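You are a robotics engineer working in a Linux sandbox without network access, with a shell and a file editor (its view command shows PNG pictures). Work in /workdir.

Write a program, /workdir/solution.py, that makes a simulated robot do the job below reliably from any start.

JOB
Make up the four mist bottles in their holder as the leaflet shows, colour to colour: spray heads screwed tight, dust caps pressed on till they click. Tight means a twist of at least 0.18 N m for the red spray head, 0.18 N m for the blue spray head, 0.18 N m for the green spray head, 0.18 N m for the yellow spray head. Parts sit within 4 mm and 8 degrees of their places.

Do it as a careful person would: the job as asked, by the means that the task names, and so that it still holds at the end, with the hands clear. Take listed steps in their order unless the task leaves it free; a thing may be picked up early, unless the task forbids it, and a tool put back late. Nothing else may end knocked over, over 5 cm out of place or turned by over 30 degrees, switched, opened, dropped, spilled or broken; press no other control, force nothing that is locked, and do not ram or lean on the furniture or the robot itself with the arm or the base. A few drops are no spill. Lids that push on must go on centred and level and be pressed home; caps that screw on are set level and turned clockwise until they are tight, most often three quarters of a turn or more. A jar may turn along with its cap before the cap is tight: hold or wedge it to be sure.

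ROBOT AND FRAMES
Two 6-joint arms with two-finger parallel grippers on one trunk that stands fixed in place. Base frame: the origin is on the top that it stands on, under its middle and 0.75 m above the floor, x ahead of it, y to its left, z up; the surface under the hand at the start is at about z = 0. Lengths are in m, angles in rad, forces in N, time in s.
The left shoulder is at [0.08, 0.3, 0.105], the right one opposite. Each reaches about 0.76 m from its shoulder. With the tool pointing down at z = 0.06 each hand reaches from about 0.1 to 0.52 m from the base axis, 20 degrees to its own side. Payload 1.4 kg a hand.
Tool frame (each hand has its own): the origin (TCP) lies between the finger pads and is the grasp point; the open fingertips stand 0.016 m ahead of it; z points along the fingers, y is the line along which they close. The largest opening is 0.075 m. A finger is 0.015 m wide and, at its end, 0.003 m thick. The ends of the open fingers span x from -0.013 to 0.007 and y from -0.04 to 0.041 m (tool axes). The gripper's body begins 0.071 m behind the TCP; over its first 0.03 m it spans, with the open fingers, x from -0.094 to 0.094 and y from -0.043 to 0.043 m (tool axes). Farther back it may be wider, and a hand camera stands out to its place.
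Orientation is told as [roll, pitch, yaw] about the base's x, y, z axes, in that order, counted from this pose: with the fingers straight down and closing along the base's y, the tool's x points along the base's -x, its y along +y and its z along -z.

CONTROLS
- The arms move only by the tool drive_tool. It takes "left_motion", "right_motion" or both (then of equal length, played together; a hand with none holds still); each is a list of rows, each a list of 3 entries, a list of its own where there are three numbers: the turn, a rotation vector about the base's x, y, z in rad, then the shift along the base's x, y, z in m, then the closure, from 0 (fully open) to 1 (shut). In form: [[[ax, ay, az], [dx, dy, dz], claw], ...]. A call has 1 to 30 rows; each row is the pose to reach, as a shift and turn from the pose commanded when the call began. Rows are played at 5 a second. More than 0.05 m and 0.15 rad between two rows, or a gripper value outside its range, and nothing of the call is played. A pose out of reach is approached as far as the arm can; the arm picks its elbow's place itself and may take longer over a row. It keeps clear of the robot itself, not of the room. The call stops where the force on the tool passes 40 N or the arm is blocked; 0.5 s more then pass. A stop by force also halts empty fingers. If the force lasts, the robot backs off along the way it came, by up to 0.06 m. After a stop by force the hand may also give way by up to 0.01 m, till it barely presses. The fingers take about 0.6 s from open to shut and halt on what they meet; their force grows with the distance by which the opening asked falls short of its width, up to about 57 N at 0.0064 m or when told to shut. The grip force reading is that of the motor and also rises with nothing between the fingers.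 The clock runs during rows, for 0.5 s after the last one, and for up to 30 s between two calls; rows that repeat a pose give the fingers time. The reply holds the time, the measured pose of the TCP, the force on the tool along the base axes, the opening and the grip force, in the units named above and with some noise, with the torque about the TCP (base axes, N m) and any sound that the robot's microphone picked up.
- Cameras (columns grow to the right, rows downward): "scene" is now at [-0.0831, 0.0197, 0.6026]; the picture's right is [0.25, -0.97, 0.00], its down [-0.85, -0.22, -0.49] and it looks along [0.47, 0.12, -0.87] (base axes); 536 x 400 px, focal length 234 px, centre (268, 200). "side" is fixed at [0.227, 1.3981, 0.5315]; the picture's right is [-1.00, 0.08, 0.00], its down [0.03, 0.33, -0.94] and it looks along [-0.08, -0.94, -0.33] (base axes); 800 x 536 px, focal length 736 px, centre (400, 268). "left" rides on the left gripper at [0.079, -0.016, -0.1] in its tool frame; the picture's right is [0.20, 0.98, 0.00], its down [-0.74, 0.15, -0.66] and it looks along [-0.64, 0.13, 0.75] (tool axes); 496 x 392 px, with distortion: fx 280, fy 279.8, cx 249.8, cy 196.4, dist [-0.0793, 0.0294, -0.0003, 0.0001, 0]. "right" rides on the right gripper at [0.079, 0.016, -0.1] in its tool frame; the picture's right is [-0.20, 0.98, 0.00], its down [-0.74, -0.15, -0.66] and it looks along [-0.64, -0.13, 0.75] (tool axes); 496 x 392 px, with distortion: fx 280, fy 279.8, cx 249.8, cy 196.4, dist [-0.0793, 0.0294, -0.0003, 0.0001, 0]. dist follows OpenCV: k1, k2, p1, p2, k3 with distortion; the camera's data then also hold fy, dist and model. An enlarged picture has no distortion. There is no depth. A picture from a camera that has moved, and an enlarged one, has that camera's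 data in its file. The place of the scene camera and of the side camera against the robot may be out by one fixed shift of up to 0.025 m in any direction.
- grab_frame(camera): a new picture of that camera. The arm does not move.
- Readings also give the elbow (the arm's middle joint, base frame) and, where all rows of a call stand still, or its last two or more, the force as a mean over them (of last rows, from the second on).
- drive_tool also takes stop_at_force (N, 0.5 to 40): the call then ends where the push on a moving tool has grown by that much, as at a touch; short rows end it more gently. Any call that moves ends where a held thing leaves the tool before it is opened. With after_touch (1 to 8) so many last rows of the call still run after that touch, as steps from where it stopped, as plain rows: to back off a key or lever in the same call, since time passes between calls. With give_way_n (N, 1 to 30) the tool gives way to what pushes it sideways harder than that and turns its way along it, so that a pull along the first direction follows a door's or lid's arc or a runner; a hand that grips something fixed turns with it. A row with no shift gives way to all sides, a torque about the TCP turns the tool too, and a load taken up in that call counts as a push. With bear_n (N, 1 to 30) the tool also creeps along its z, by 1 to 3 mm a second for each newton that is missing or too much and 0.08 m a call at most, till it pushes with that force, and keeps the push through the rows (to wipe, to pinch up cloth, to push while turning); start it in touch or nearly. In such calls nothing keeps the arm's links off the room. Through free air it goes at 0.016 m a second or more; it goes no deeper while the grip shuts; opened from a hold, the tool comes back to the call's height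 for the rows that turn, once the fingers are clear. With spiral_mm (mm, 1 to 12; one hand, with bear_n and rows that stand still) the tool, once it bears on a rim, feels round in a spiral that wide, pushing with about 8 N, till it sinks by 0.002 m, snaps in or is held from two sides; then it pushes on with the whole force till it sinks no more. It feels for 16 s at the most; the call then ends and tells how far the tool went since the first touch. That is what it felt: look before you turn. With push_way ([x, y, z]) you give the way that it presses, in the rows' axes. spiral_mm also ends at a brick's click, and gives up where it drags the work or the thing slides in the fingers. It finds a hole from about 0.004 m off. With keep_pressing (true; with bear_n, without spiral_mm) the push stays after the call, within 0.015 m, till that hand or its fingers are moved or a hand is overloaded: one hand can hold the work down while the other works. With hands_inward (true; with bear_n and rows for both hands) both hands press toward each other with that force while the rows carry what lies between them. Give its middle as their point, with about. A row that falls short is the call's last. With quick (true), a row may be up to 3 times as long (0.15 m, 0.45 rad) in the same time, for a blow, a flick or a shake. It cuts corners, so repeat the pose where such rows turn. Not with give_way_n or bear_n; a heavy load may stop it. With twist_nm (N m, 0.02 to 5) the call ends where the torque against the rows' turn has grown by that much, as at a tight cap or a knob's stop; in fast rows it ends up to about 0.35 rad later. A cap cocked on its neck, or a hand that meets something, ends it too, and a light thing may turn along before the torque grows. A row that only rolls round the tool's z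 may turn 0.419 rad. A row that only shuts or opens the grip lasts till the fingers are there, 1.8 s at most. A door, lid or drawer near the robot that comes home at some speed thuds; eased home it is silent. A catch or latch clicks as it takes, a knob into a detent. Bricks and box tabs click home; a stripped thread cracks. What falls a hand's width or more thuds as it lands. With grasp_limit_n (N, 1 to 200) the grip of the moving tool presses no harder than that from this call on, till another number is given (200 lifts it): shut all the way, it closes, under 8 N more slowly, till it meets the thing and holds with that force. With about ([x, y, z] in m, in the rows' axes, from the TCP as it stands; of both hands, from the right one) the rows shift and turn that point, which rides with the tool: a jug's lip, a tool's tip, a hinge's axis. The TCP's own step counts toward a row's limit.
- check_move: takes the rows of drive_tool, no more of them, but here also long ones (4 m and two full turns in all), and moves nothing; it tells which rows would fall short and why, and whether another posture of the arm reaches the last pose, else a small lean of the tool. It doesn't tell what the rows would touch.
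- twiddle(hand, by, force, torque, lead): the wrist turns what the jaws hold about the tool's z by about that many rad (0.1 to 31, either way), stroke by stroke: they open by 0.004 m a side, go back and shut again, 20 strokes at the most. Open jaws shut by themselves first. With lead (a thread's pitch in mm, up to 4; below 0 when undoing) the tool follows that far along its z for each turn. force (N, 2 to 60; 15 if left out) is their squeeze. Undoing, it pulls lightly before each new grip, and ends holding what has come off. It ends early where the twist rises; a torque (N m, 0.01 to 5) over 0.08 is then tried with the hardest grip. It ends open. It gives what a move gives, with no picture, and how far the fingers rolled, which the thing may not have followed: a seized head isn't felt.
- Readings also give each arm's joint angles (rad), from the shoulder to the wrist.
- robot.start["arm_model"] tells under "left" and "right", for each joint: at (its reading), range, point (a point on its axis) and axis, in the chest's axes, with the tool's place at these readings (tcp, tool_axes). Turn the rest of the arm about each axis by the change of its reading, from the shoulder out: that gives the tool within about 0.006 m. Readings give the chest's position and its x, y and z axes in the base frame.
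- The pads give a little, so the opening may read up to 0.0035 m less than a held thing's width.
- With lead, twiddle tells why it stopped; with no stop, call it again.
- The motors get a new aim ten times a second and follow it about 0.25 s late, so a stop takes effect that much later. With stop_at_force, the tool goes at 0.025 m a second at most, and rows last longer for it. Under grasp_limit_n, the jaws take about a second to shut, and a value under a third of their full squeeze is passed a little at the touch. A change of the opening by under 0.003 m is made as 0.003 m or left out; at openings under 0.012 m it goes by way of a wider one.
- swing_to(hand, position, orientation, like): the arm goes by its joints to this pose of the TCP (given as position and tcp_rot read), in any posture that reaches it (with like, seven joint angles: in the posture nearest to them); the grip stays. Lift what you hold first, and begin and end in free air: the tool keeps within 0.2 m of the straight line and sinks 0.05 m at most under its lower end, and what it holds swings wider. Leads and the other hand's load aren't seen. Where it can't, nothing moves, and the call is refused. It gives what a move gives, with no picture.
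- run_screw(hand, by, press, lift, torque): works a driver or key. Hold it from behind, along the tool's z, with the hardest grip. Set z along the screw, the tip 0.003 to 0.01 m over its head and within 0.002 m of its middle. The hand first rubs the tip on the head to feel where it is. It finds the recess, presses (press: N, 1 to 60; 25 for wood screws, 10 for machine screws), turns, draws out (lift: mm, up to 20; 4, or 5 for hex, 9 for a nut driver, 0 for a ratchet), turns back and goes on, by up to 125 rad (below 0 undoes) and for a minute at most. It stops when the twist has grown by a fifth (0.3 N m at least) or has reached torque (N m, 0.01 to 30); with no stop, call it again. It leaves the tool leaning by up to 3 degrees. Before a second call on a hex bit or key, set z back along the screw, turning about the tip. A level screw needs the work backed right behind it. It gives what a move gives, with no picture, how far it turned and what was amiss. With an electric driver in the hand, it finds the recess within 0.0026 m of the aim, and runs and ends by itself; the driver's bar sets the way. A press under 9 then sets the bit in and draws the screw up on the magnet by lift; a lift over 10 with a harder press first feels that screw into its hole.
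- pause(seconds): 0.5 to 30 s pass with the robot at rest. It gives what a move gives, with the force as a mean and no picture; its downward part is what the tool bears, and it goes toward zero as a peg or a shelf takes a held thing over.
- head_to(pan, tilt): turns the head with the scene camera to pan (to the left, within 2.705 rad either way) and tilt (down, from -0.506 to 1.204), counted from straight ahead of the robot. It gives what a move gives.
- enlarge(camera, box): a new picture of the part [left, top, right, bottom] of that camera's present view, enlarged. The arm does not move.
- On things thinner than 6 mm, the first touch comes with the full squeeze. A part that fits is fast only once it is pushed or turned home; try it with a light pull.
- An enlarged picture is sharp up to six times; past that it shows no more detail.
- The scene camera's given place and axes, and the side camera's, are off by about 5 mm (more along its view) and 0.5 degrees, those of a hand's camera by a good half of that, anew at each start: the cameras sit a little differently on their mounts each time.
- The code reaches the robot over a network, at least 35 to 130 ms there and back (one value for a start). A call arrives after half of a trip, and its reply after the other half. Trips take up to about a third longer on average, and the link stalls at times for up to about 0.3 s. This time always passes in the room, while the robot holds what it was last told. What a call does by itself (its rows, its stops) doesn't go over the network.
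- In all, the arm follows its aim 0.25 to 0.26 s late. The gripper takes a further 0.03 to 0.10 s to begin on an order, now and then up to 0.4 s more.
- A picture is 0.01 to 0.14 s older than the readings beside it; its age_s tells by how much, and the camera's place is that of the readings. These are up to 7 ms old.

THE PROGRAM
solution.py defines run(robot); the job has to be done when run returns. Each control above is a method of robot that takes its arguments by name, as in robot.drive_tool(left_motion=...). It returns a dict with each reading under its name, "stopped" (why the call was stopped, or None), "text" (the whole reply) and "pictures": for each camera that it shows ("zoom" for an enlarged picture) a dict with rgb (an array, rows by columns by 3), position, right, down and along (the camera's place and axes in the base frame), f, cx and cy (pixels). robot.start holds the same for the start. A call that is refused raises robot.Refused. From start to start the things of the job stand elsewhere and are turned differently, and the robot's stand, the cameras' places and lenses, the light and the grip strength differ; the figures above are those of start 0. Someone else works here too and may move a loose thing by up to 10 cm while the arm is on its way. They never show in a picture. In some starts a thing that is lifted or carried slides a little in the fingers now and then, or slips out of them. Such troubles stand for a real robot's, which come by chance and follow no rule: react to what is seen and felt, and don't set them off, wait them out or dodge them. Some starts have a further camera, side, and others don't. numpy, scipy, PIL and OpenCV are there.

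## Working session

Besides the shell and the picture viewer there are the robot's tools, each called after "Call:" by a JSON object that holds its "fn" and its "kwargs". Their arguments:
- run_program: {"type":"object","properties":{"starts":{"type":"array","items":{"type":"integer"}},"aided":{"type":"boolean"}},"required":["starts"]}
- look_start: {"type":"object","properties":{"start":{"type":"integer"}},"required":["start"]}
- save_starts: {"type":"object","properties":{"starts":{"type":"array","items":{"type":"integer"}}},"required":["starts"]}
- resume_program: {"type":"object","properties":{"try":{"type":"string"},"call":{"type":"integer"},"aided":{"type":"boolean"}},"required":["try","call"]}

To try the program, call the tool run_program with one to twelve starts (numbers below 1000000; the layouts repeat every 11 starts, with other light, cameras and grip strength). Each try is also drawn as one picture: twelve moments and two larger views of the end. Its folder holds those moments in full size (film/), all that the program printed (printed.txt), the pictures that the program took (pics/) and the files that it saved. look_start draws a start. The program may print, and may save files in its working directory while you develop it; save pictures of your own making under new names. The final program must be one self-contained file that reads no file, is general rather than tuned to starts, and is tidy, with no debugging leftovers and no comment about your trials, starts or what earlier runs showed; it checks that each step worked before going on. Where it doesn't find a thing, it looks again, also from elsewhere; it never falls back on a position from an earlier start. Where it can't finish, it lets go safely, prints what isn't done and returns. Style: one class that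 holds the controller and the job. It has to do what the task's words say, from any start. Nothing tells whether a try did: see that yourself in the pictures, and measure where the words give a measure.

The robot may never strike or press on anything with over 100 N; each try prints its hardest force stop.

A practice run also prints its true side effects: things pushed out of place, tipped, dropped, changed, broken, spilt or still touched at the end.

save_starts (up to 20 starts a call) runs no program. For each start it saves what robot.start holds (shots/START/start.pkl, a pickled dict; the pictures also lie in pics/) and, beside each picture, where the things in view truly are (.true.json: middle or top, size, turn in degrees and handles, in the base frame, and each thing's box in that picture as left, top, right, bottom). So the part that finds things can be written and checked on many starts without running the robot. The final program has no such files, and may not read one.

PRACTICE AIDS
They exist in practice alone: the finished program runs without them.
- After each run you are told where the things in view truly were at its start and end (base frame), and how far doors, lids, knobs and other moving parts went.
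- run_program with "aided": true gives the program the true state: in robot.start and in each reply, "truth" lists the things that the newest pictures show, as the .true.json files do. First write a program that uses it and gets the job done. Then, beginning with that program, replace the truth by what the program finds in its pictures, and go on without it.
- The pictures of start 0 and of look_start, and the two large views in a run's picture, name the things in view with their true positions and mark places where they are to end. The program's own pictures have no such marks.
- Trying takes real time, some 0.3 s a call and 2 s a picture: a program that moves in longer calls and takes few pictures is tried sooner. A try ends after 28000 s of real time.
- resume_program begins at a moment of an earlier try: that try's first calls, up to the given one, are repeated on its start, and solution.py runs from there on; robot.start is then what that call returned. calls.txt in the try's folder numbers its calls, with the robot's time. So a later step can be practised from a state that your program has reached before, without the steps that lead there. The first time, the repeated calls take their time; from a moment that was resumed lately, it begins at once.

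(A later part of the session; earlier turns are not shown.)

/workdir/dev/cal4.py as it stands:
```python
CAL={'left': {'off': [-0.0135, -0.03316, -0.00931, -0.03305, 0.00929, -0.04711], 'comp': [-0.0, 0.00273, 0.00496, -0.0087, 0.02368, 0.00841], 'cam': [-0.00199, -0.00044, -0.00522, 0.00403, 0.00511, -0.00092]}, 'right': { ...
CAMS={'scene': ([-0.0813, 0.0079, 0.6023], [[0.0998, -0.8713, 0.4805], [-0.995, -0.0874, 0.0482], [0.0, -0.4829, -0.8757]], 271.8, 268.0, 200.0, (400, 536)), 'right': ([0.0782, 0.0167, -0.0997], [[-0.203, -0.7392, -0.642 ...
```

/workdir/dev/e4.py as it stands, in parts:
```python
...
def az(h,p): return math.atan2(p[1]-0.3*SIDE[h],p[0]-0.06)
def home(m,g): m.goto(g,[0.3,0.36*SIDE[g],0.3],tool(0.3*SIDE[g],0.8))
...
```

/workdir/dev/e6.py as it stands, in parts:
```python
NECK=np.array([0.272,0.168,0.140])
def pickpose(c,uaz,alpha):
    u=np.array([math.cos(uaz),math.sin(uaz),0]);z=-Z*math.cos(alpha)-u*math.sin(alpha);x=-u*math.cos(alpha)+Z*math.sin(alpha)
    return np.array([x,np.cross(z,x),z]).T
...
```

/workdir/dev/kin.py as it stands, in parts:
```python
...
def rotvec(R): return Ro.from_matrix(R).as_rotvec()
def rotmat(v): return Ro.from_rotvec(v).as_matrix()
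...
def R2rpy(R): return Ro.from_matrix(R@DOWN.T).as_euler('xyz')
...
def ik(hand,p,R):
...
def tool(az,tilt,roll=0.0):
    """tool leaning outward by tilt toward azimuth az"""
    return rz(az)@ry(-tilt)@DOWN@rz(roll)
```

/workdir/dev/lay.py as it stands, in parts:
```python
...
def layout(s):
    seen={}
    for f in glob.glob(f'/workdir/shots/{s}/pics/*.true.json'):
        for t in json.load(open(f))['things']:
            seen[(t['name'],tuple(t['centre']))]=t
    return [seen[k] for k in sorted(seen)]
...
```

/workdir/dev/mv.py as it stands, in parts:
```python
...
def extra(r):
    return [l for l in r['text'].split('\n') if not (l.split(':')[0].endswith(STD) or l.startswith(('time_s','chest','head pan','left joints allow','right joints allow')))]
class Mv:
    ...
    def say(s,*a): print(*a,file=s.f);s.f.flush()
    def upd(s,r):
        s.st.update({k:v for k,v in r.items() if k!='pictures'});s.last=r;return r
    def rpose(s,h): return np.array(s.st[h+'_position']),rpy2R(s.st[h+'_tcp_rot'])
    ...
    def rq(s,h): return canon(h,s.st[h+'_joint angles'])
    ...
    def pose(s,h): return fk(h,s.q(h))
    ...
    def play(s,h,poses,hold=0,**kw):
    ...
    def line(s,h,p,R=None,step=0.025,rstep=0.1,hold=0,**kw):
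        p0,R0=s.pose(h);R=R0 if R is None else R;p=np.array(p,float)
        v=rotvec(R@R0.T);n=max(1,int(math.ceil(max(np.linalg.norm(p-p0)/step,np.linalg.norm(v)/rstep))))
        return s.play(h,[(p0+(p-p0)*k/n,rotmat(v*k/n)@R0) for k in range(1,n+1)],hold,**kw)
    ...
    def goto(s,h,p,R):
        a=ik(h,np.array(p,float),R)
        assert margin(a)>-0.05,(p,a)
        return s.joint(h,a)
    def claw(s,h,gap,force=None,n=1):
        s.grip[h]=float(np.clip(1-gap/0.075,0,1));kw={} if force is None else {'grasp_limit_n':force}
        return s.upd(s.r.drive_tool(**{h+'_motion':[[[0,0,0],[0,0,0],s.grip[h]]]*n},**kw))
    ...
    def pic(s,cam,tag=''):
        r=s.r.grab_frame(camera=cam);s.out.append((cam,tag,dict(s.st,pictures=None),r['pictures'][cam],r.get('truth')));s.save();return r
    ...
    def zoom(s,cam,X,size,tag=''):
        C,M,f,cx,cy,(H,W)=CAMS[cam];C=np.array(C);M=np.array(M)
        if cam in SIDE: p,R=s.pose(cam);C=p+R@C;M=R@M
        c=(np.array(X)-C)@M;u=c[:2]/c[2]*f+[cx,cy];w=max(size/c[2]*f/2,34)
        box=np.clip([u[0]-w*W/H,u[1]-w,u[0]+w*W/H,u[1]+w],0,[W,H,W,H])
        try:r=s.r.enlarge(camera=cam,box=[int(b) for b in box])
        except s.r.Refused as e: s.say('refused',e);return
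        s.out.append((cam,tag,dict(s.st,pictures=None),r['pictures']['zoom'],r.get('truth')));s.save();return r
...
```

View /tmp/g.png

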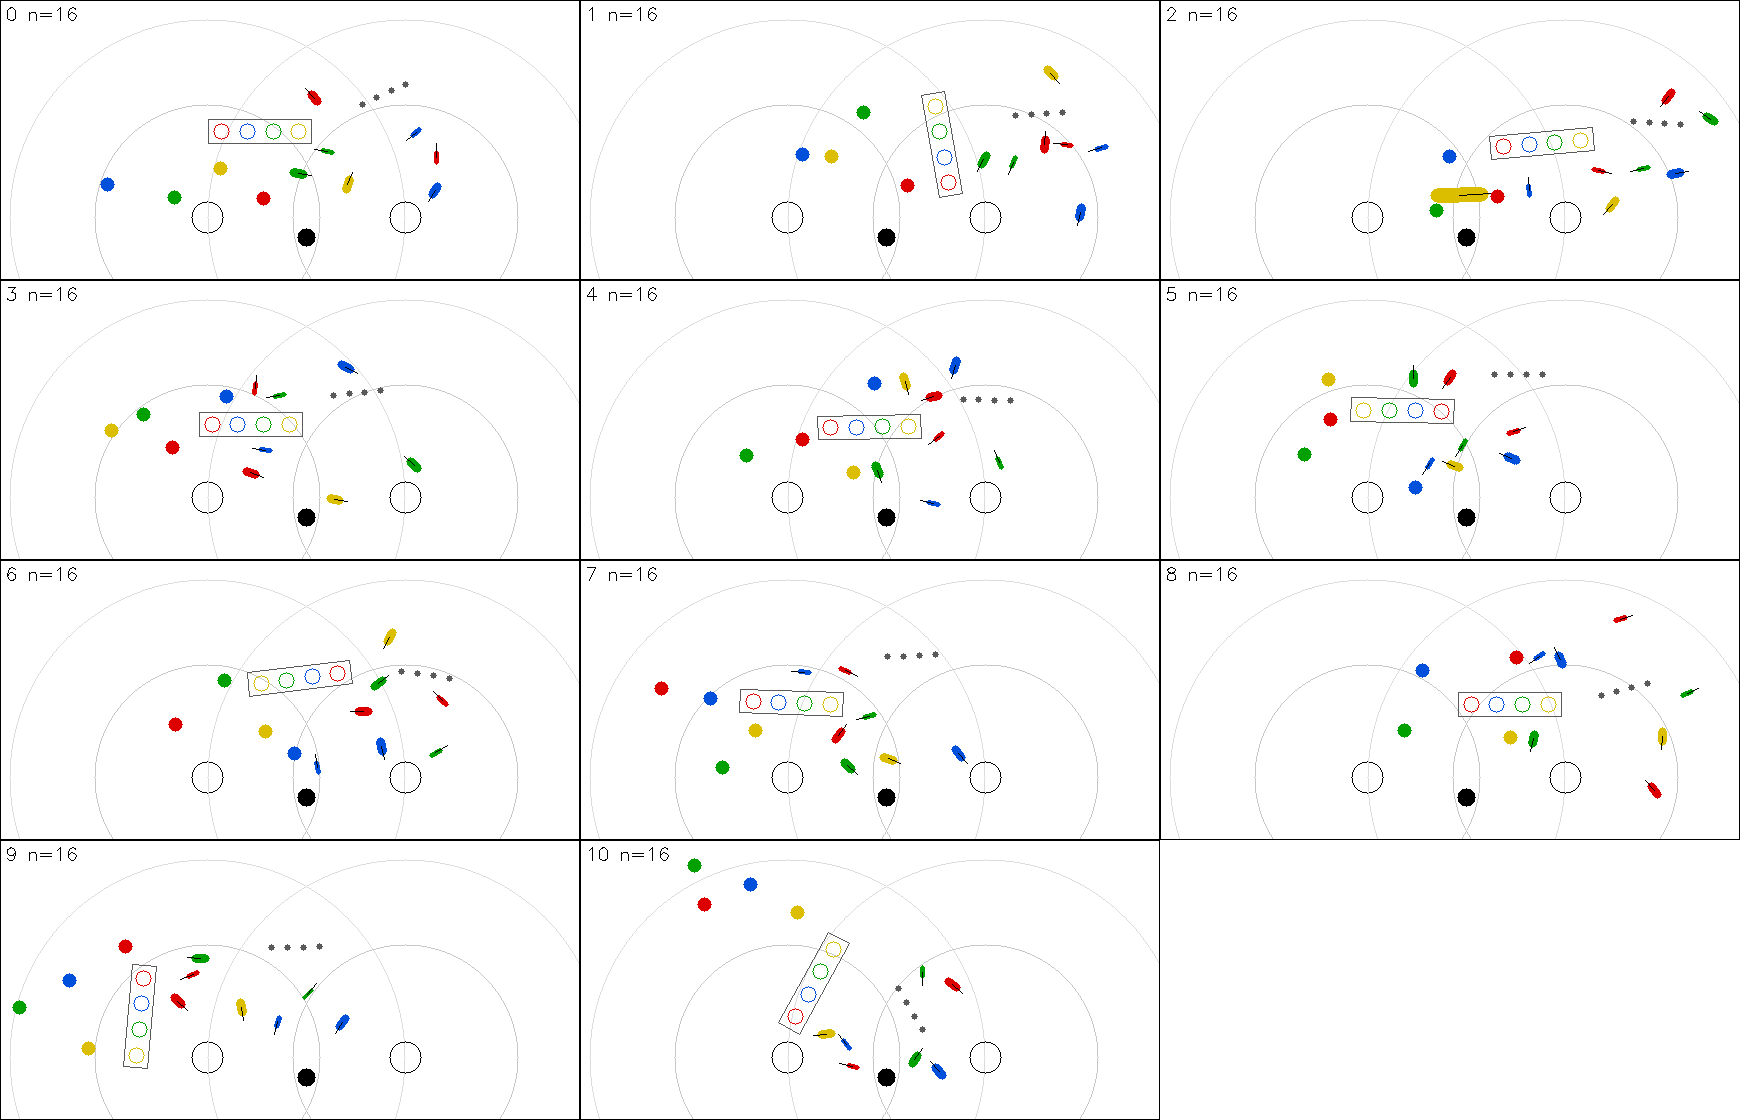

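```bash
cd /workdir; ls runs/015_start4 runs/016_start4; cut -c1-230 runs/015_start4/log.txt | head -40; tail -5 runs/015_start4/calls.txt | cut -c1-200; cat runs/015_start4/printed.txt | tail -5 | cut -c1-400
```

```text
runs/015_start4:
calls.txt
film
film.png
log.txt
pics
printed.txt
solution.py
views.pkl

runs/016_start4:
calls.txt
film
film.png
log.txt
pics
printed.txt
solution.py
views.pkl
[4] at 202.3 [280. 163. 148.] 68 [0.5, -0.6, 0.9] -0.02 | head [273. 167. 149.] -138.0 0 bot -81.0 rel 303.0 []
[6] grip 203.8 [279. 164. 148.] 68 [-0.5, -0.6, 0.1] 0.01 | head [275. 166. 150.] -138.0 1 bot -81.0 rel 303.0 []
[9] turn0 206.7 [277. 164. 147.] 49 [-1.0, 0.3, 4.6] 0.06 | head [273. 166. 149.] -157.0 0 bot -82.0 rel 285.0 []
[11] turn1 208.7 [276. 164. 148.] 29 [0.4, 1.0, 5.8] 0.0 | head [272. 166. 149.] -177.0 0 bot -84.0 rel 267.0 []
[13] turn2 210.8 [276. 164. 147.] 9 [-0.6, 1.0, 5.7] 0.04 | head [271. 165. 149.] 163.0 1 bot -85.0 rel 248.0 []
[15] turn3 212.8 [275. 163. 148.] -11 [1.0, 1.2, 7.2] 0.03 | head [270. 165. 149.] 143.0 1 bot -85.0 rel 228.0 []
[17] turn4 214.9 [274. 164. 148.] -31 [-0.5, 0.9, 5.0] 0.05 | head [269. 166. 149.] 123.0 2 bot -86.0 rel 209.0 []
[19] turn5 217.0 [274. 164. 148.] -51 [1.5, -0.1, 6.9] 0.01 | head [268. 166. 149.] 103.0 2 bot -87.0 rel 190.0 []
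[21] turn6 219.1 [274. 166. 148.] -71 [-1.0, -0.2, 5.9] 0.04 | head [268. 167. 149.] 83.0 2 bot -89.0 rel 172.0 []
[23] turn7 221.2 [274. 166. 147.] -91 [0.7, -1.0, 6.2] 0.04 | head [269. 168. 149.] 63.0 2 bot -90.0 rel 153.0 []
[25] turn8 223.2 [275. 166. 147.] -112 [0.6, -0.5, 5.8] 0.02 | head [270. 168. 148.] 42.0 2 bot -91.0 rel 133.0 []
[27] turn9 225.3 [275. 167. 146.] -131 [0.7, -1.1, 5.8] 0.03 | head [270. 168. 148.] 22.0 2 bot -92.0 rel 114.0 []
[30] open 227.2 [277. 166. 147.] -131 [0.4, -0.5, -0.4] 0.0 | head [273. 166. 148.] 22.0 0 bot -92.0 rel 114.0 []
[33] at 233.8 [279. 164. 149.] 68 [0.6, -0.1, 0.4] 0.0 | head [273. 166. 148.] 22.0 0 bot -92.0 rel 114.0 []
[35] grip 235.3 [279. 164. 148.] 68 [0.1, 0.1, -1.3] -0.03 | head [275. 166. 148.] 22.0 1 bot -93.0 rel 115.0 []
[38] turn0 238.3 [271. 163. 147.] 49 [-1.5, 3.2, 18.5] 0.09 | head [266. 164. 148.] 5.0 3 bot -92.0 rel 97.0 []
[40] turn1 240.4 [270. 163. 148.] 29 [-0.7, 2.6, 20.2] 0.07 | head [264. 165. 148.] -15.0 4 bot -93.0 rel 78.0 []
[42] turn2 242.5 [269. 165. 146.] 9 [1.1, 0.3, 19.8] 0.02 | head [264. 167. 148.] -35.0 4 bot -96.0 rel 61.0 []
[44] turn3 244.6 [270. 167. 145.] -11 [0.0, 1.3, 17.4] 0.03 | head [266. 169. 148.] -52.0 4 bot -101.0 rel 49.0 []
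[46] turn4 246.6 [275. 166. 144.] -31 [-0.8, 0.9, 14.5] 0.02 | head [270. 168. 147.] -71.0 2 bot -103.0 rel 32.0 []
[48] turn5 248.7 [277. 164. 143.] -51 [0.6, -0.9, 17.9] 0.04 | head [272. 166. 146.] -90.0 0 bot -105.0 rel 15.0 []
[50] turn6 250.8 [276. 164. 142.] -71 [-0.5, -0.7, 11.2] 0.06 | head [271. 165. 145.] -110.0 1 bot -106.0 rel 356.0 []
[52] turn7 252.8 [277. 164. 141.] -90 [0.5, -1.1, 18.6] 0.13 | head [273. 166. 145.] -127.0 1 bot -123.0 rel 356.0 []
[54] turn8 254.9 [277. 165. 141.] -110 [-2.0, -1.5, 18.9] 0.13 | head [272. 165. 145.] -147.0 1 bot -143.0 rel 356.0 []
[56] turn9 256.9 [277. 167. 141.] -130 [-1.9, -0.6, 16.7] 0.1 | head [272. 168. 146.] -167.0 1 bot -162.0 rel 355.0 []
[59] open 259.0 [277. 165. 147.] -130 [0.5, 0.8, -0.3] 0.04 | head [272. 166. 147.] -166.0 0 bot -162.0 rel 356.0 []
227 257.8 s drive_tool
228 259.0 s drive_tool
229 259.1 s grab_frame
230 259.1 s grab_frame
231 259.2 s enlarge
```

```bash
cd /workdir; cat dev/cal4.py | cut -c1-100; python3 - <<'E'
import sys;sys.path.insert(0,'dev')
from lay import *
for t in layout(4):print(t['name'],t['centre'],t['yaw'],t['tilt'])
E
```

```text
CAL={'left': {'off': [-0.0135, -0.03316, -0.00931, -0.03305, 0.00929, -0.04711], 'comp': [-0.0, 0.00
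CAMS={'scene': ([-0.0813, 0.0079, 0.6023], [[0.0998, -0.8713, 0.4805], [-0.995, -0.0874, 0.0482], [0
blue dust cap [0.044, -0.141, 0.012] 169.0 90
blue mist bottle [0.406, 0.037, 0.068] 10.0 0
blue spray head [0.461, -0.207, 0.013] -106.0 106
bottle holder [0.274, 0.053, 0.02] -89.0 0
dip tube [0.355, -0.375, 0.077] -92.0 0
dip tube [0.356, -0.327, 0.077] -92.0 0
dip tube [0.357, -0.279, 0.077] -92.0 0
dip tube [0.359, -0.231, 0.077] -92.0 0
green dust cap [0.166, -0.341, 0.012] 113.0 90
green mist bottle [0.188, 0.425, 0.068] -2.0 0
green spray head [0.144, 0.029, 0.013] -70.0 106
red dust cap [0.246, -0.158, 0.012] -141.0 90
red mist bottle [0.236, 0.256, 0.068] 88.0 0
red spray head [0.367, -0.142, 0.013] -163.0 106
yellow mist bottle [0.138, 0.102, 0.068] 103.0 0
yellow spray head [0.412, -0.055, 0.013] -74.0 106
```

```bash
cd /workdir/dev; cat > e10.py <<'E'
def st(m,tag):
    T={t['name']:t for t in m.r.grab_frame(camera='scene')['truth']};a=T['red spray head'];b=T['red mist bottle'];p,R=m.pose('left');s=m.st
    m.say(f'[{m.r._n}]',tag,s['time_s'],round(np.degrees(R2rpy(R))[2],1),'L',s['left_force'],s['left_wrist_torque'][2],s['left_finger_gap'],s['left_finger_force'],'R',s['right_force'],s['right_wrist_torque'][2],s['right_finger_force'],'| head',np.round(np.array(a['centre'])*1e3),a['yaw'],a['tilt'],'bot',b['yaw'],'rel',(a['yaw']-b['yaw'])%360,[x[:80] for x in extra(m.last)]);return T
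def run(robot):
    m=Mv(robot);h='left';a0=az(h,NECK);p=NECK+Z*0.009+[0.0045,-0.002,0]
    m.line(h,p,tool(a0,0),rstep=0.14);m.line(h,p,tool(a0+0.6,0),hold=1,rstep=0.14);m.claw(h,0,60);st(m,'grip')
    m.line(h,p-Z*0.045,tool(a0+0.6,0),step=0.005,hold=2);st(m,'press')
    for k in range(5):
        m.play(h,[(p-Z*0.045,tool(a0+0.6-0.15*k-0.03*j,0)) for j in range(1,6)],hold=2);st(m,f'turn{k}')
    m.line(h,p);m.claw(h,0.05);T=st(m,'open')
    R=tool(a0,0.5);c=np.array(T['red spray head']['centre'])-Z*0.011;p=c-R@[0,0,0.006]
    m.line(h,p+Z*0.02,R);m.line(h,p,R,hold=1);m.claw(h,0,20);st(m,'grip');m.line(h,p+Z*0.11,R);st(m,'lift');m.pic(h,'collar lift')
    c=np.array([0.27,0.08,0.25]);a1=az(h,c)+0.3;R=tool(a1,0.5);m.line(h,c-R@[0,0,0.006],R,hold=1);T=st(m,'mid')
    g='right';b=np.array(T['red mist bottle']['centre'])-Z*0.04;Q=tool(az(g,b),1.4);q=b-Q@[0,0,0.0]
    m.claw(g,0.075);m.goto(g,q-Q[:,2]*0.07+Z*0.03,Q);m.pic(g,'before hold');m.line(g,q,Q,hold=1);m.pic(g,'at hold');m.claw(g,0,60);st(m,'hold')
    for F in (8,14,20,30,45,200):
        m.claw(h,0.04);R=tool(a1,0.5);m.line(h,c-R@[0,0,0.006],R,hold=1);m.claw(h,0,F);m.upd(robot.pause(seconds=1));st(m,f'F{F} grip')
        for k in range(1,6):
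            Rs=[tool(a1-0.1*(k-1)-0.025*j,0.5) for j in range(1,5)]
            m.play(h,[(c-R@[0,0,0.006],R) for R in Rs],hold=3);st(m,f'  tw{k}')
    m.zoom(g,c,0.08,'tight')
E
cat kin.py cal4.py mv.py e4.py e6.py e10.py > ../solution.py
```

```text
(no output)
```

Call:
{"fn": "resume_program", "kwargs": {"try": "015_start4", "call": 231, "aided": true}}

```text
start 4: the program ran to its end; ended at 393 s after 126 calls; force stops 0; side effects: mist red is still touched; mist head red is still touched; picture: runs/017_start4/film.png
truly, at the start (base frame, m): bottle holder middle [0.274, 0.053, 0.02], turned -89.0 degrees; red mist bottle middle [0.236, 0.256, 0.068], turned 88.0 degrees; dip tube middle [0.359, -0.231, 0.077], turned -92.0 degrees; blue mist bottle middle [0.406, 0.037, 0.068], turned 10.0 degrees; dip tube middle [0.357, -0.279, 0.077], turned -92.0 degrees; green mist bottle middle [0.188, 0.425, 0.068], turned -2.0 degrees; dip tube middle [0.356, -0.327, 0.077], turned -92.0 degrees; yellow mist bottle middle [0.138, 0.102, 0.068], turned 103.0 degrees; dip tube middle [0.355, -0.375, 0.077], turned -92.0 degrees; red spray head middle [0.367, -0.142, 0.013], turned -163.0 degrees; red dust cap middle [0.246, -0.158, 0.012], turned -141.0 degrees; blue spray head middle [0.461, -0.207, 0.013], turned -106.0 degrees; blue dust cap middle [0.044, -0.141, 0.012], turned 169.0 degrees; green spray head middle [0.144, 0.029, 0.013], turned -70.0 degrees; green dust cap middle [0.166, -0.341, 0.012], turned 113.0 degrees; yellow spray head middle [0.412, -0.055, 0.013], turned -74.0 degrees
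truly, at the end (base frame, m): bottle holder middle [0.273, 0.053, 0.02], turned -90.0 degrees; red mist bottle middle [0.277, 0.073, 0.184], turned 158.0 degrees; blue mist bottle middle [0.406, 0.037, 0.068], turned 10.0 degrees; dip tube middle [0.357, -0.278, 0.077], turned -91.0 degrees; green mist bottle middle [0.188, 0.425, 0.068], turned -2.0 degrees; dip tube middle [0.356, -0.325, 0.077], turned -92.0 degrees; yellow mist bottle middle [0.138, 0.102, 0.068], turned 103.0 degrees; dip tube middle [0.355, -0.373, 0.077], turned -92.0 degrees; red spray head middle [0.277, 0.072, 0.258], turned 154.0 degrees; red dust cap middle [0.246, -0.158, 0.012], turned -141.0 degrees; blue spray head middle [0.461, -0.207, 0.013], turned -106.0 degrees; blue dust cap middle [0.044, -0.141, 0.012], turned 169.0 degrees; green spray head middle [0.144, 0.029, 0.013], turned -70.0 degrees; green dust cap middle [0.166, -0.341, 0.012], turned 113.0 degrees; yellow spray head middle [0.412, -0.055, 0.013], turned -74.0 degrees; yellow dust cap middle [0.109, -0.028, 0.012], turned 128.0 degrees
```

```bash
cd /workdir; cut -c1-200 runs/017_start4/log.txt
```

```text
[5] grip 265.4 2.2 L [0.1, -0.3, 0.3] -0.01 0.0288 59.8 R [-0.1, 0.6, -0.2] 0.02 0.1 | head [272. 166. 147.] -166.0 0 bot -162.0 rel 356.0 []
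   OFF [-3.  2. 39.]
[7] press 268.5 2.5 L [0.8, 0.1, 29.2] -0.01 0.0288 60.5 R [-0.1, 0.0, 0.0] 0.01 0.0 | head [268. 169. 145.] -166.0 2 bot -162.0 rel 356.0 []
   OFF [-1. -1. 38.]
[9] turn0 270.6 -3.4 L [0.5, -0.1, 25.9] 0.29 0.029 59.8 R [-0.3, -0.6, 0.0] 0.03 0.0 | head [271. 167. 145.] -172.0 1 bot -168.0 rel 356.0 []
   OFF [-1. -2. 38.]
[11] turn1 272.6 -12.0 L [-0.5, 0.1, 25.7] 0.22 0.029 59.9 R [0.9, -0.6, -0.2] -0.02 0.1 | head [272. 165. 145.] 179.0 0 bot -177.0 rel 356.0 []
   OFF [ 0. -3. 37.]
[13] turn2 274.7 -20.7 L [0.2, 0.3, 25.5] 0.2 0.029 60.1 R [0.7, -0.2, -0.7] 0.02 0.1 | head [272. 165. 145.] 170.0 0 bot 174.0 rel 356.0 []
   OFF [ 1. -2. 37.]
[15] turn3 276.8 -29.5 L [0.3, 0.7, 24.2] 0.22 0.0288 59.4 R [0.4, 0.4, -0.4] 0.04 0.1 | head [273. 166. 145.] 162.0 0 bot 166.0 rel 356.0 []
   OFF [ 2. -3. 37.]
[17] turn4 278.9 -37.9 L [-0.7, -0.1, 25.4] 0.32 0.0288 59.9 R [0.2, -0.1, -0.8] -0.02 0.1 | head [274. 165. 145.] 154.0 0 bot 158.0 rel 356.0 []
[20] open 280.7 -37.9 L [-0.3, 0.4, -0.6] 0.0 0.0499 0.1 R [0.0, -0.5, 0.4] 0.01 0.1 | head [271. 168. 147.] 153.0 0 bot 157.0 rel 356.0 []
[24] grip 285.5 -32.1 L [0.6, 0.0, -0.7] 0.02 0.0293 17.5 R [0.3, 0.2, 0.7] 0.03 0.1 | head [271. 167. 147.] 153.0 0 bot 157.0 rel 356.0 []
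[26] lift 287.2 -32.1 L [-1.7, 1.7, -4.8] 0.02 0.0293 16.8 R [0.2, -0.5, 0.3] 0.0 0.1 | head [271. 167. 254.] 153.0 0 bot 157.0 rel 356.0 []
[29] mid 289.0 -29.1 L [-1.2, 1.0, -1.3] -0.02 0.0293 16.7 R [-0.2, 0.1, -0.2] 0.02 0.1 | head [269.  78. 257.] 156.0 0 bot 160.0 rel 356.0 []
[36] hold 296.4 -29.1 L [-0.4, 1.2, -1.2] 0.02 0.0293 16.7 R [-0.9, -0.9, 0.0] -0.09 59.8 | head [269.  78. 258.] 156.0 1 bot 160.0 rel 356.0 []
[41] F8 grip 301.7 -29.1 L [1.4, -0.5, 1.1] 0.01 0.0293 12.8 R [0.4, -0.9, 1.0] -0.04 59.4 | head [269.  78. 258.] 156.0 1 bot 160.0 rel 356.0 []
[43]   tw1 303.8 -33.7 L [0.6, -0.8, 0.9] 0.15 0.0298 8.1 R [-1.2, -0.2, -0.1] -0.13 59.9 | head [270.  77. 258.] 156.0 0 bot 160.0 rel 356.0 []
[45]   tw2 305.9 -39.1 L [-0.2, -0.6, 0.7] 0.16 0.03 9.5 R [-0.6, -0.7, -0.3] -0.15 60.0 | head [270.  77. 258.] 156.0 1 bot 160.0 rel 356.0 []
[47]   tw3 307.9 -45.3 L [1.2, -1.9, -0.1] 0.1 0.03 9.4 R [-0.3, -0.3, 0.5] -0.14 60.1 | head [270.  78. 258.] 156.0 1 bot 160.0 rel 356.0 []
[49]   tw4 310.0 -51.4 L [0.0, 0.1, -0.4] 0.1 0.0298 7.6 R [0.1, 0.3, 0.5] -0.07 59.6 | head [270.  78. 258.] 156.0 1 bot 160.0 rel 356.0 []
[51]   tw5 312.1 -57.3 L [0.2, 1.6, 0.4] 0.08 0.0293 4.9 R [-1.3, -1.1, -0.3] -0.07 59.6 | head [270.  78. 258.] 156.0 1 bot 160.0 rel 356.0 []
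[56] F14 grip 318.3 -29.1 L [0.1, -0.3, 0.2] 0.05 0.0293 17.4 R [-0.6, -0.5, -0.4] -0.13 59.9 | head [270.  77. 258.] 156.0 1 bot 160.0 rel 356.0 []
[58]   tw1 320.4 -32.5 L [0.1, -1.5, 0.4] 0.32 0.0293 18.2 R [0.0, 0.4, -0.6] -0.17 59.8 | head [270.  77. 258.] 156.0 1 bot 160.0 rel 356.0 []
[60]   tw2 322.4 -38.8 L [0.7, -0.9, 0.3] 0.24 0.0295 12.5 R [-0.4, 0.9, -1.0] -0.2 58.9 | head [270.  77. 258.] 156.0 1 bot 160.0 rel 356.0 []
[62]   tw3 324.5 -45.0 L [0.5, -1.2, 1.5] 0.22 0.0298 13.0 R [-1.5, -0.3, 0.5] -0.16 59.3 | head [271.  77. 258.] 156.0 1 bot 160.0 rel 356.0 []
[64]   tw4 326.6 -50.7 L [-0.3, 0.3, 0.5] 0.15 0.0295 12.1 R [-0.2, 0.0, 0.1] -0.14 60.0 | head [271.  77. 258.] 156.0 0 bot 160.0 rel 356.0 []
[66]   tw5 328.6 -57.2 L [0.3, 0.9, -0.1] 0.11 0.029 9.0 R [-0.3, 0.2, -0.2] -0.1 59.7 | head [270.  77. 258.] 156.0 0 bot 160.0 rel 356.0 []
[71] F20 grip 334.4 -29.3 L [-0.5, 0.9, 0.4] -0.01 0.0293 15.5 R [-0.2, -0.2, 0.4] -0.06 59.2 | head [270.  77. 258.] 156.0 1 bot 160.0 rel 356.0 []
[73]   tw1 336.5 -33.0 L [0.9, -0.5, 0.1] 0.23 0.0293 16.4 R [0.2, 0.1, 0.1] -0.19 59.7 | head [271.  77. 258.] 156.0 0 bot 160.0 rel 356.0 []
[75]   tw2 338.6 -38.8 L [0.4, -1.3, -0.2] 0.26 0.0295 17.1 R [0.1, 0.6, -0.5] -0.23 59.2 | head [271.  77. 258.] 156.0 0 bot 160.0 rel 356.0 []
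[77]   tw3 340.7 -44.7 L [0.7, -1.0, 1.9] 0.24 0.0295 18.2 R [-0.7, 0.7, -0.1] -0.17 59.1 | head [271.  77. 258.] 156.0 0 bot 160.0 rel 356.0 []
[79]   tw4 342.7 -50.9 L [-0.7, -0.4, 0.1] 0.16 0.0293 16.0 R [-1.4, -0.3, -0.5] -0.16 59.5 | head [271.  77. 258.] 156.0 0 bot 160.0 rel 356.0 []
[81]   tw5 344.8 -56.5 L [0.8, -0.7, 0.6] 0.15 0.0288 15.7 R [-0.3, -0.8, 0.5] -0.08 59.4 | head [271.  77. 258.] 156.0 0 bot 160.0 rel 356.0 []
[86] F30 grip 350.6 -29.3 L [0.9, 1.1, 0.1] 0.03 0.0288 29.7 R [-1.3, -0.3, -0.5] -0.12 59.4 | head [270.  77. 257.] 156.0 1 bot 160.0 rel 356.0 []
[88]   tw1 352.7 -32.0 L [-0.4, -1.6, 0.6] 0.4 0.0288 30.0 R [-0.4, -0.7, 0.0] -0.33 59.6 | head [272.  76. 257.] 156.0 0 bot 160.0 rel 356.0 []
[90]   tw2 354.7 -37.0 L [1.0, -2.9, 1.8] 0.51 0.0293 30.6 R [-0.5, 0.7, 0.7] -0.42 59.3 | head [273.  76. 257.] 155.0 0 bot 159.0 rel 356.0 []
[92]   tw3 356.8 -42.9 L [-0.9, -0.4, 0.1] 0.42 0.0293 32.2 R [-0.8, 1.0, -0.6] -0.36 59.3 | head [274.  75. 257.] 155.0 0 bot 159.0 rel 356.0 []
[94]   tw4 358.9 -49.0 L [-0.8, -0.5, -0.3] 0.35 0.0293 31.3 R [-0.2, -0.4, 0.2] -0.31 59.8 | head [274.  75. 258.] 155.0 0 bot 159.0 rel 356.0 []
[96]   tw5 361.0 -56.0 L [-0.7, -0.5, -2.1] 0.22 0.0288 28.9 R [-0.9, -0.1, -0.3] -0.2 59.3 | head [273.  76. 258.] 155.0 1 bot 159.0 rel 356.0 []
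[101] F45 grip 366.6 -29.3 L [0.6, -0.2, 0.7] 0.06 0.0288 40.6 R [0.6, 0.3, 0.5] -0.07 59.4 | head [271.  76. 258.] 156.0 1 bot 160.0 rel 356.0 []
[103]   tw1 368.6 -31.4 L [0.6, -0.8, 0.5] 0.42 0.0288 40.0 R [-0.8, 1.0, 0.8] -0.34 59.4 | head [273.  74. 258.] 155.0 1 bot 159.0 rel 356.0 []
[105]   tw2 370.7 -35.9 L [0.0, -0.4, 0.0] 0.6 0.0288 40.9 R [-0.3, 1.1, 0.6] -0.52 59.0 | head [276.  73. 258.] 154.0 1 bot 158.0 rel 356.0 []
[107]   tw3 372.8 -40.9 L [0.6, -2.0, 1.6] 0.7 0.0288 41.6 R [0.4, 1.2, -0.6] -0.67 59.5 | head [277.  72. 258.] 153.0 1 bot 157.0 rel 356.0 []
[109]   tw4 374.9 -49.0 L [0.0, 1.0, -0.9] 0.35 0.0281 36.7 R [-0.1, -0.1, 0.7] -0.33 59.4 | head [276.  71. 259.] 154.0 2 bot 158.0 rel 356.0 []
[111]   tw5 377.0 -55.5 L [-1.0, -0.3, -0.2] 0.37 0.0276 34.3 R [-0.1, 0.3, -0.1] -0.41 59.1 | head [276.  71. 259.] 154.0 2 bot 158.0 rel 356.0 []
[116] F200 grip 382.4 -29.1 L [-0.6, 0.8, -0.1] 0.0 0.0283 60.5 R [-0.3, -0.5, -0.6] -0.07 58.9 | head [272.  74. 259.] 156.0 1 bot 160.0 rel 356.0 []
[118]   tw1 384.4 -30.8 L [-0.6, -1.9, 1.7] 0.5 0.0283 60.8 R [-0.4, 0.5, 1.0] -0.48 59.0 | head [275.  73. 259.] 154.0 1 bot 158.0 rel 356.0 []
[120]   tw2 386.5 -35.1 L [-0.1, -1.5, 0.4] 0.75 0.0286 59.7 R [0.2, 1.2, 0.4] -0.72 58.7 | head [278.  71. 258.] 153.0 1 bot 157.0 rel 356.0 []
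[122]   tw3 388.6 -41.1 L [0.8, -2.5, 0.6] 0.69 0.0286 59.5 R [-1.0, -0.5, 0.3] -0.62 59.4 | head [278.  71. 259.] 153.0 1 bot 157.0 rel 356.0 []
[124]   tw4 390.6 -49.7 L [0.6, -0.2, 0.5] 0.31 0.0269 60.6 R [-0.2, 0.6, -0.1] -0.34 58.6 | head [277.  72. 259.] 154.0 1 bot 158.0 rel 356.0 []
[126]   tw5 392.7 -54.1 L [-0.2, -1.9, -0.4] 0.6 0.0269 60.3 R [-0.6, 1.1, -0.1] -0.56 59.5 | head [277.  72. 259.] 154.0 1 bot 158.0 rel 356.0 []
```

View /workdir/runs/017_start4/film.png

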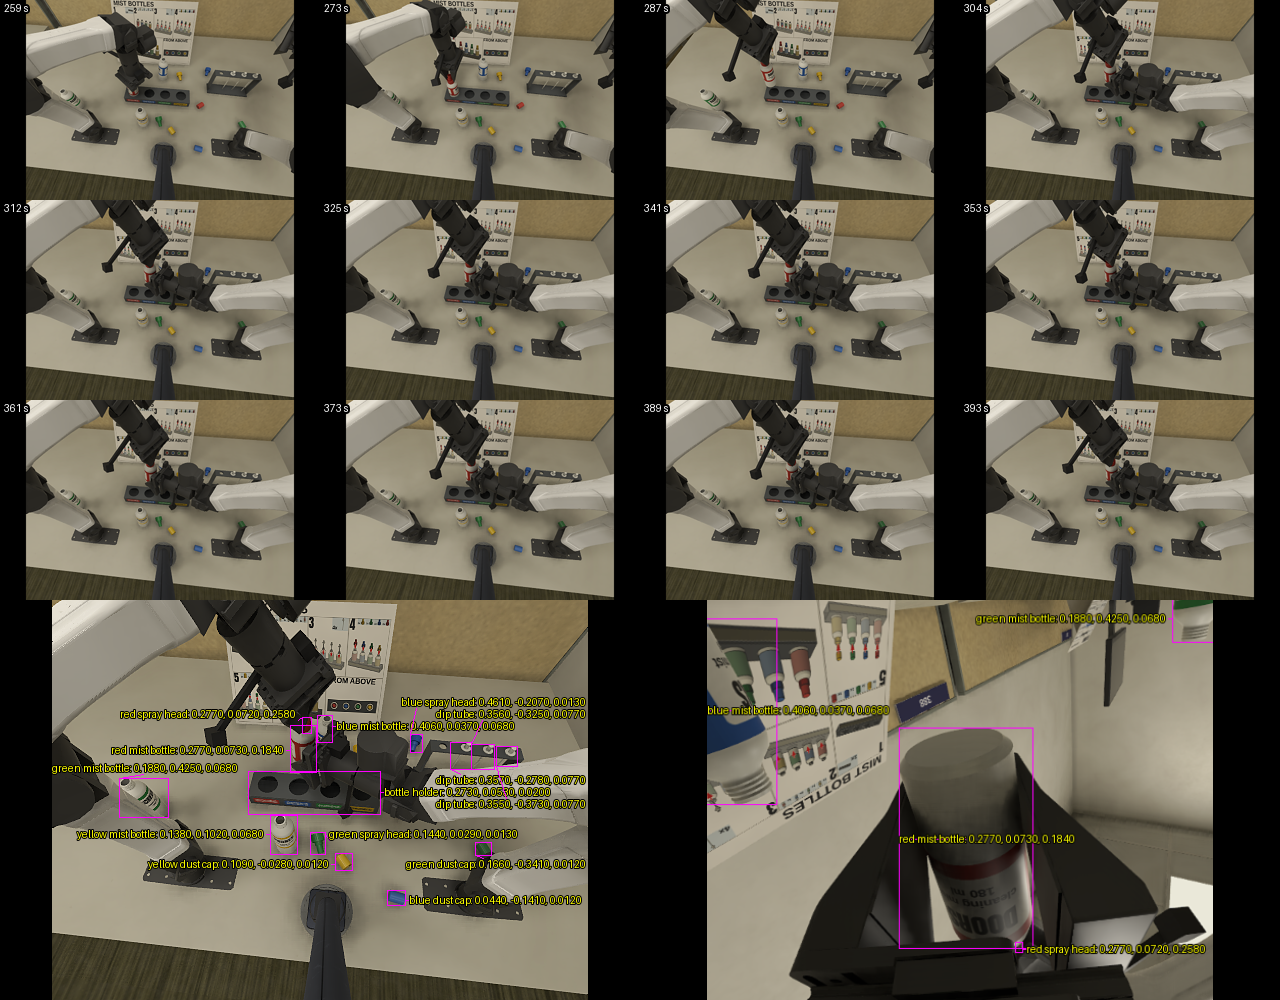

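```bash
cd /workdir/dev; cat > e11.py <<'E'
def st(m,h,tag):
    T={t['name']:t for t in m.r.grab_frame(camera='scene')['truth']};a=T['red spray head'];b=T['red mist bottle'];c=T.get('red dust cap');p,R=m.pose(h);s=m.st
    m.say(f'[{m.r._n}]',tag,s['time_s'],np.round(p*1e3),round(np.degrees(R2rpy(R))[2]),s[h+'_force'],s[h+'_wrist_torque'][2],s[h+'_finger_gap'],'| head',np.round(np.array(a['centre'])*1e3),a['tilt'],'bot',b['yaw'],'cap',c and (np.round(np.array(c['centre'])*1e3),c['tilt']),[x[:80] for x in extra(m.last)]);return T
def run(robot):
    m=Mv(robot);h='left';a0=az(h,NECK);p=NECK+Z*0.009+[0.0045,-0.002,0];J=[]
    m.line(h,p,tool(a0,0),rstep=0.14);m.line(h,p,tool(a0+0.9,0),hold=1,rstep=0.14);m.claw(h,0,200);st(m,h,'grip')
    m.line(h,p-Z*0.054,tool(a0+0.9,0),step=0.005,hold=2);st(m,h,'press')
    for k in range(10):
        m.play(h,[(p-Z*(0.054+0.003*min(k,2)),tool(a0+0.9-0.18*k-0.06*j,0)) for j in range(1,4)],hold=3);st(m,h,f'turn{k}');J.append((h,ik(h,*m.cmd[h]),m.rq(h),m.st[h+'_force'],m.st[h+'_wrist_torque']))
    m.line(h,p);m.claw(h,0.05);T=st(m,h,'open');pickle.dump(J,open('J.pkl','wb'))
    m.line(h,p,tool(a0,0),rstep=0.14);m.line(h,p+[-0.02,0.01,0.06],tool(a0,0.3));home(m,h)
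    h='right';c=np.array([0.246,-0.158,0.012]);uaz=np.radians(-141-90);u=np.array([math.cos(uaz),math.sin(uaz),0]);al=np.radians(12);gp=np.array([0,0,0.008])
    R=pickpose(c,uaz,al);g=c+u*0.004;p=g-R@gp
    m.claw(h,0.045);m.goto(h,p+Z*0.19,rotmat(rotvec(R@m.pose(h)[1].T)*0.6)@m.pose(h)[1]);m.goto(h,p+Z*0.08,R);m.pic(h,'cap above');m.line(h,p,R,hold=1,step=0.01);m.pic(h,'cap open')
    m.claw(h,0,20);st(m,h,'grip');m.line(h,p+Z*0.1,R);st(m,h,'lift');m.zoom(h,p+Z*0.1,0.06,'inhand')
    N=np.array(T['red spray head']['centre'])-Z*0.004;R=tool(az(h,N)-0.2,np.pi/2-al);g=N+Z*0.019;p=g-R@gp
    m.goto(h,[0.3,-0.05,0.26],tool(0.8,1.0));m.goto(h,p+Z*0.06,R);m.line(h,p+Z*0.035,R,hold=1);T=st(m,h,'over');m.zoom(h,N+Z*0.03,0.09,'cap over');m.zoom('scene',N+Z*0.03,0.09,'cap over');m.zoom('left',N+Z*0.03,0.09,'cap over')
    d=N-np.array(T['red dust cap']['centre']);d[2]=0;p=p+d
    m.line(h,p+Z*0.035,R,hold=1);st(m,h,'over');m.line(h,p+Z*0.008,R,step=0.004);st(m,h,'down');m.zoom(h,N+Z*0.01,0.07,'cap on')
    for k in range(-1,12):
        m.play(h,[(p-Z*0.004*k,R)],hold=2);st(m,h,f'push{k}')
    m.line(h,m.pose(h)[0]);p=m.pose(h)[0];m.claw(h,0.045);st(m,h,'open');m.line(h,p-R[:,2]*0.05,R);st(m,h,'away');m.zoom(h,N+Z*0.01,0.07,'cap left')
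E
cat kin.py cal4.py mv.py e4.py e6.py e11.py > ../solution.py
```

```text
(no output)
```

Call:
{"fn": "resume_program", "kwargs": {"try": "015_start4", "call": 231, "aided": true}}

```text
start 4: the program crashed; ended at 271 s after 9 calls; force stops 1, the hardest at 40 N; side effects: mist head red is still touched; picture: runs/018_start4/film.png
truly, at the start (base frame, m): bottle holder middle [0.274, 0.053, 0.02], turned -89.0 degrees; red mist bottle middle [0.236, 0.256, 0.068], turned 88.0 degrees; dip tube middle [0.359, -0.231, 0.077], turned -92.0 degrees; blue mist bottle middle [0.406, 0.037, 0.068], turned 10.0 degrees; dip tube middle [0.357, -0.279, 0.077], turned -92.0 degrees; green mist bottle middle [0.188, 0.425, 0.068], turned -2.0 degrees; dip tube middle [0.356, -0.327, 0.077], turned -92.0 degrees; yellow mist bottle middle [0.138, 0.102, 0.068], turned 103.0 degrees; dip tube middle [0.355, -0.375, 0.077], turned -92.0 degrees; red spray head middle [0.367, -0.142, 0.013], turned -163.0 degrees; red dust cap middle [0.246, -0.158, 0.012], turned -141.0 degrees; blue spray head middle [0.461, -0.207, 0.013], turned -106.0 degrees; blue dust cap middle [0.044, -0.141, 0.012], turned 169.0 degrees; green spray head middle [0.144, 0.029, 0.013], turned -70.0 degrees; green dust cap middle [0.166, -0.341, 0.012], turned 113.0 degrees; yellow spray head middle [0.412, -0.055, 0.013], turned -74.0 degrees
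truly, at the end (base frame, m): bottle holder middle [0.273, 0.053, 0.019], turned -89.0 degrees; red mist bottle middle [0.27, 0.166, 0.072], turned -166.0 degrees; blue mist bottle middle [0.406, 0.037, 0.068], turned 10.0 degrees; dip tube middle [0.357, -0.278, 0.077], turned -91.0 degrees; green mist bottle middle [0.188, 0.425, 0.068], turned -2.0 degrees; dip tube middle [0.356, -0.325, 0.077], turned -92.0 degrees; yellow mist bottle middle [0.138, 0.102, 0.068], turned 103.0 degrees; dip tube middle [0.355, -0.373, 0.077], turned -92.0 degrees; red spray head middle [0.268, 0.167, 0.146], turned -171.0 degrees; red dust cap middle [0.246, -0.158, 0.012], turned -141.0 degrees; blue spray head middle [0.461, -0.207, 0.013], turned -106.0 degrees; blue dust cap middle [0.044, -0.141, 0.012], turned 169.0 degrees; green spray head middle [0.144, 0.029, 0.013], turned -70.0 degrees; green dust cap middle [0.166, -0.341, 0.012], turned 113.0 degrees; yellow spray head middle [0.412, -0.055, 0.013], turned -74.0 degrees; yellow dust cap middle [0.109, -0.028, 0.012], turned 128.0 degrees
Traceback (most recent call last):
  File "solution.py", line 167, in run
    m.play(h,[(p-Z*(0.054+0.003*min(k,2)),tool(a0+0.9-0.18*k-0.06*j,0)) for j in range(1,4)],hold=3);st(m,h,f'turn{k}');J.append((h,ik(h,*m.cmd[h]),m.rq(h),m.st[h+'_force'],m.st[h+'_wrist_torque']))
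    ~~~~~~^^^^^^^^^^^^^^^^^^^^^^^^^^^^^^^^^^^^^^^^^^^^^^^^^^^^^^^^^^^^^^^^^^^^^^^^^^^^^^^^^^^^^^^^^^
  File "solution.py", line 71, in play
    r=s.upd(s.r.drive_tool(**{h+'_motion':s.rows(h,ch)},**kw));s.cmd[h]=ch[-1]
            ~~~~~~~~~~~~~~^^^^^^^^^^^^^^^^^^^^^^^^^^^^^^^^^^^
Refused: row 1 steps farther than a row can; nothing moved
```

```bash
cd /workdir; grep -v OFF runs/018_start4/log.txt | cut -c1-200
```

```text
[5] grip 265.8 [278. 165. 150.] 19 [0.9, -0.4, 0.4] -0.01 0.0286 | head [272. 166. 148.] 0 bot -162.0 cap (array([ 246., -158.,   12.]), 90) []
[7] press 269.2 [272. 167. 142.] 20 [2.2, 1.6, 32.5] 0.01 0.0288 | head [266. 169. 145.] 3 bot -162.0 cap (array([ 246., -158.,   12.]), 90) []
   note ['stops so far: 1, the hardest at 40 N', 'stopped in row 6 (left hand): the force on the tool passed its limit at 40 N (the readings are from after the stop); the commanded pose is now the mea
STOP stopped in row 6 (left hand): the force on the tool passed its limit at 40 N (the readings are from after the stop); the commanded pose is now the measured one
[9] turn0 271.0 [274. 165. 147.] 13 [0.9, -1.1, 0.8] -0.02 0.0286 | head [268. 167. 146.] 1 bot -166.0 cap (array([ 246., -158.,   12.]), 90) ['stops so far: 1, the hardest at 40 N', 'stopped in row 6
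```

```bash
cd /workdir/dev; python3 - <<'E'
s=open('e11.py').read()
a=s.index("    m.line(h,p-Z*0.054");b=s.index("    m.line(h,p);m.claw")
s=s[:a]+"""    for k in range(8):
        m.upd(robot.drive_tool(left_motion=[[[0,0,-0.04*min(j,6)],[0,0,0],1.0] for j in ([0]*8 if k==0 else [])+list(range(1,9))],bear_n=27,keep_pressing=True));st(m,h,f'turn{k}');m.say(m.last['text'] if k==0 else m.st.get('left_mean force'))
        m.upd(robot.pause(seconds=0.5));st(m,h,f' pause')
    m.upd(robot.drive_tool(left_motion=[[[0,0,0],[0,0,0],0.3]]));st(m,h,'opened');m.grip[h]=0.3;m.cmd[h]=m.rpose(h);m.upd(robot.drive_tool(left_motion=[[[0,0,0],[0,0,0.005],0.3]]));st(m,h,'up5')
"""+s[b:]
open('e11.py','w').write(s)
E
cat kin.py cal4.py mv.py e4.py e6.py e11.py > ../solution.py
```

```text
(no output)
```

Call:
{"fn": "resume_program", "kwargs": {"try": "015_start4", "call": 231, "aided": true}}

```text
start 4: the program ran to its end; ended at 348 s after 101 calls; force stops 1, the hardest at 40 N; side effects: none; picture: runs/019_start4/film.png
truly, at the start (base frame, m): bottle holder middle [0.274, 0.053, 0.02], turned -89.0 degrees; red mist bottle middle [0.236, 0.256, 0.068], turned 88.0 degrees; dip tube middle [0.359, -0.231, 0.077], turned -92.0 degrees; blue mist bottle middle [0.406, 0.037, 0.068], turned 10.0 degrees; dip tube middle [0.357, -0.279, 0.077], turned -92.0 degrees; green mist bottle middle [0.188, 0.425, 0.068], turned -2.0 degrees; dip tube middle [0.356, -0.327, 0.077], turned -92.0 degrees; yellow mist bottle middle [0.138, 0.102, 0.068], turned 103.0 degrees; dip tube middle [0.355, -0.375, 0.077], turned -92.0 degrees; red spray head middle [0.367, -0.142, 0.013], turned -163.0 degrees; red dust cap middle [0.246, -0.158, 0.012],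 turned -141.0 degrees; blue spray head middle [0.461, -0.207, 0.013], turned -106.0 degrees; blue dust cap middle [0.044, -0.141, 0.012], turned 169.0 degrees; green spray head middle [0.144, 0.029, 0.013], turned -70.0 degrees; green dust cap middle [0.166, -0.341, 0.012], turned 113.0 degrees; yellow spray head middle [0.412, -0.055, 0.013], turned -74.0 degrees
truly, at the end (base frame, m): bottle holder middle [0.273, 0.052, 0.02], turned -90.0 degrees; red mist bottle middle [0.272, 0.167, 0.073], turned 108.0 degrees; blue mist bottle middle [0.406, 0.037, 0.068], turned 10.0 degrees; dip tube middle [0.357, -0.278, 0.077], turned -91.0 degrees; green mist bottle middle [0.188, 0.425, 0.068], turned -2.0 degrees; dip tube middle [0.356, -0.325, 0.077], turned -92.0 degrees; yellow mist bottle middle [0.138, 0.102, 0.068], turned 103.0 degrees; dip tube middle [0.355, -0.373, 0.077], turned -92.0 degrees; red spray head middle [0.272, 0.167, 0.147], turned 104.0 degrees; red dust cap middle [0.273, 0.167, 0.16], turned 149.0 degrees; blue spray head middle [0.461, -0.207, 0.013], turned -106.0 degrees; blue dust cap middle [0.044, -0.141, 0.012], turned 169.0 degrees; green spray head middle [0.144, 0.029, 0.013], turned -70.0 degrees; green dust cap middle [0.166, -0.341, 0.012], turned 113.0 degrees; yellow spray head middle [0.412, -0.055, 0.013], turned -74.0 degrees; yellow dust cap middle [0.109, -0.028, 0.012], turned 128.0 degrees
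```

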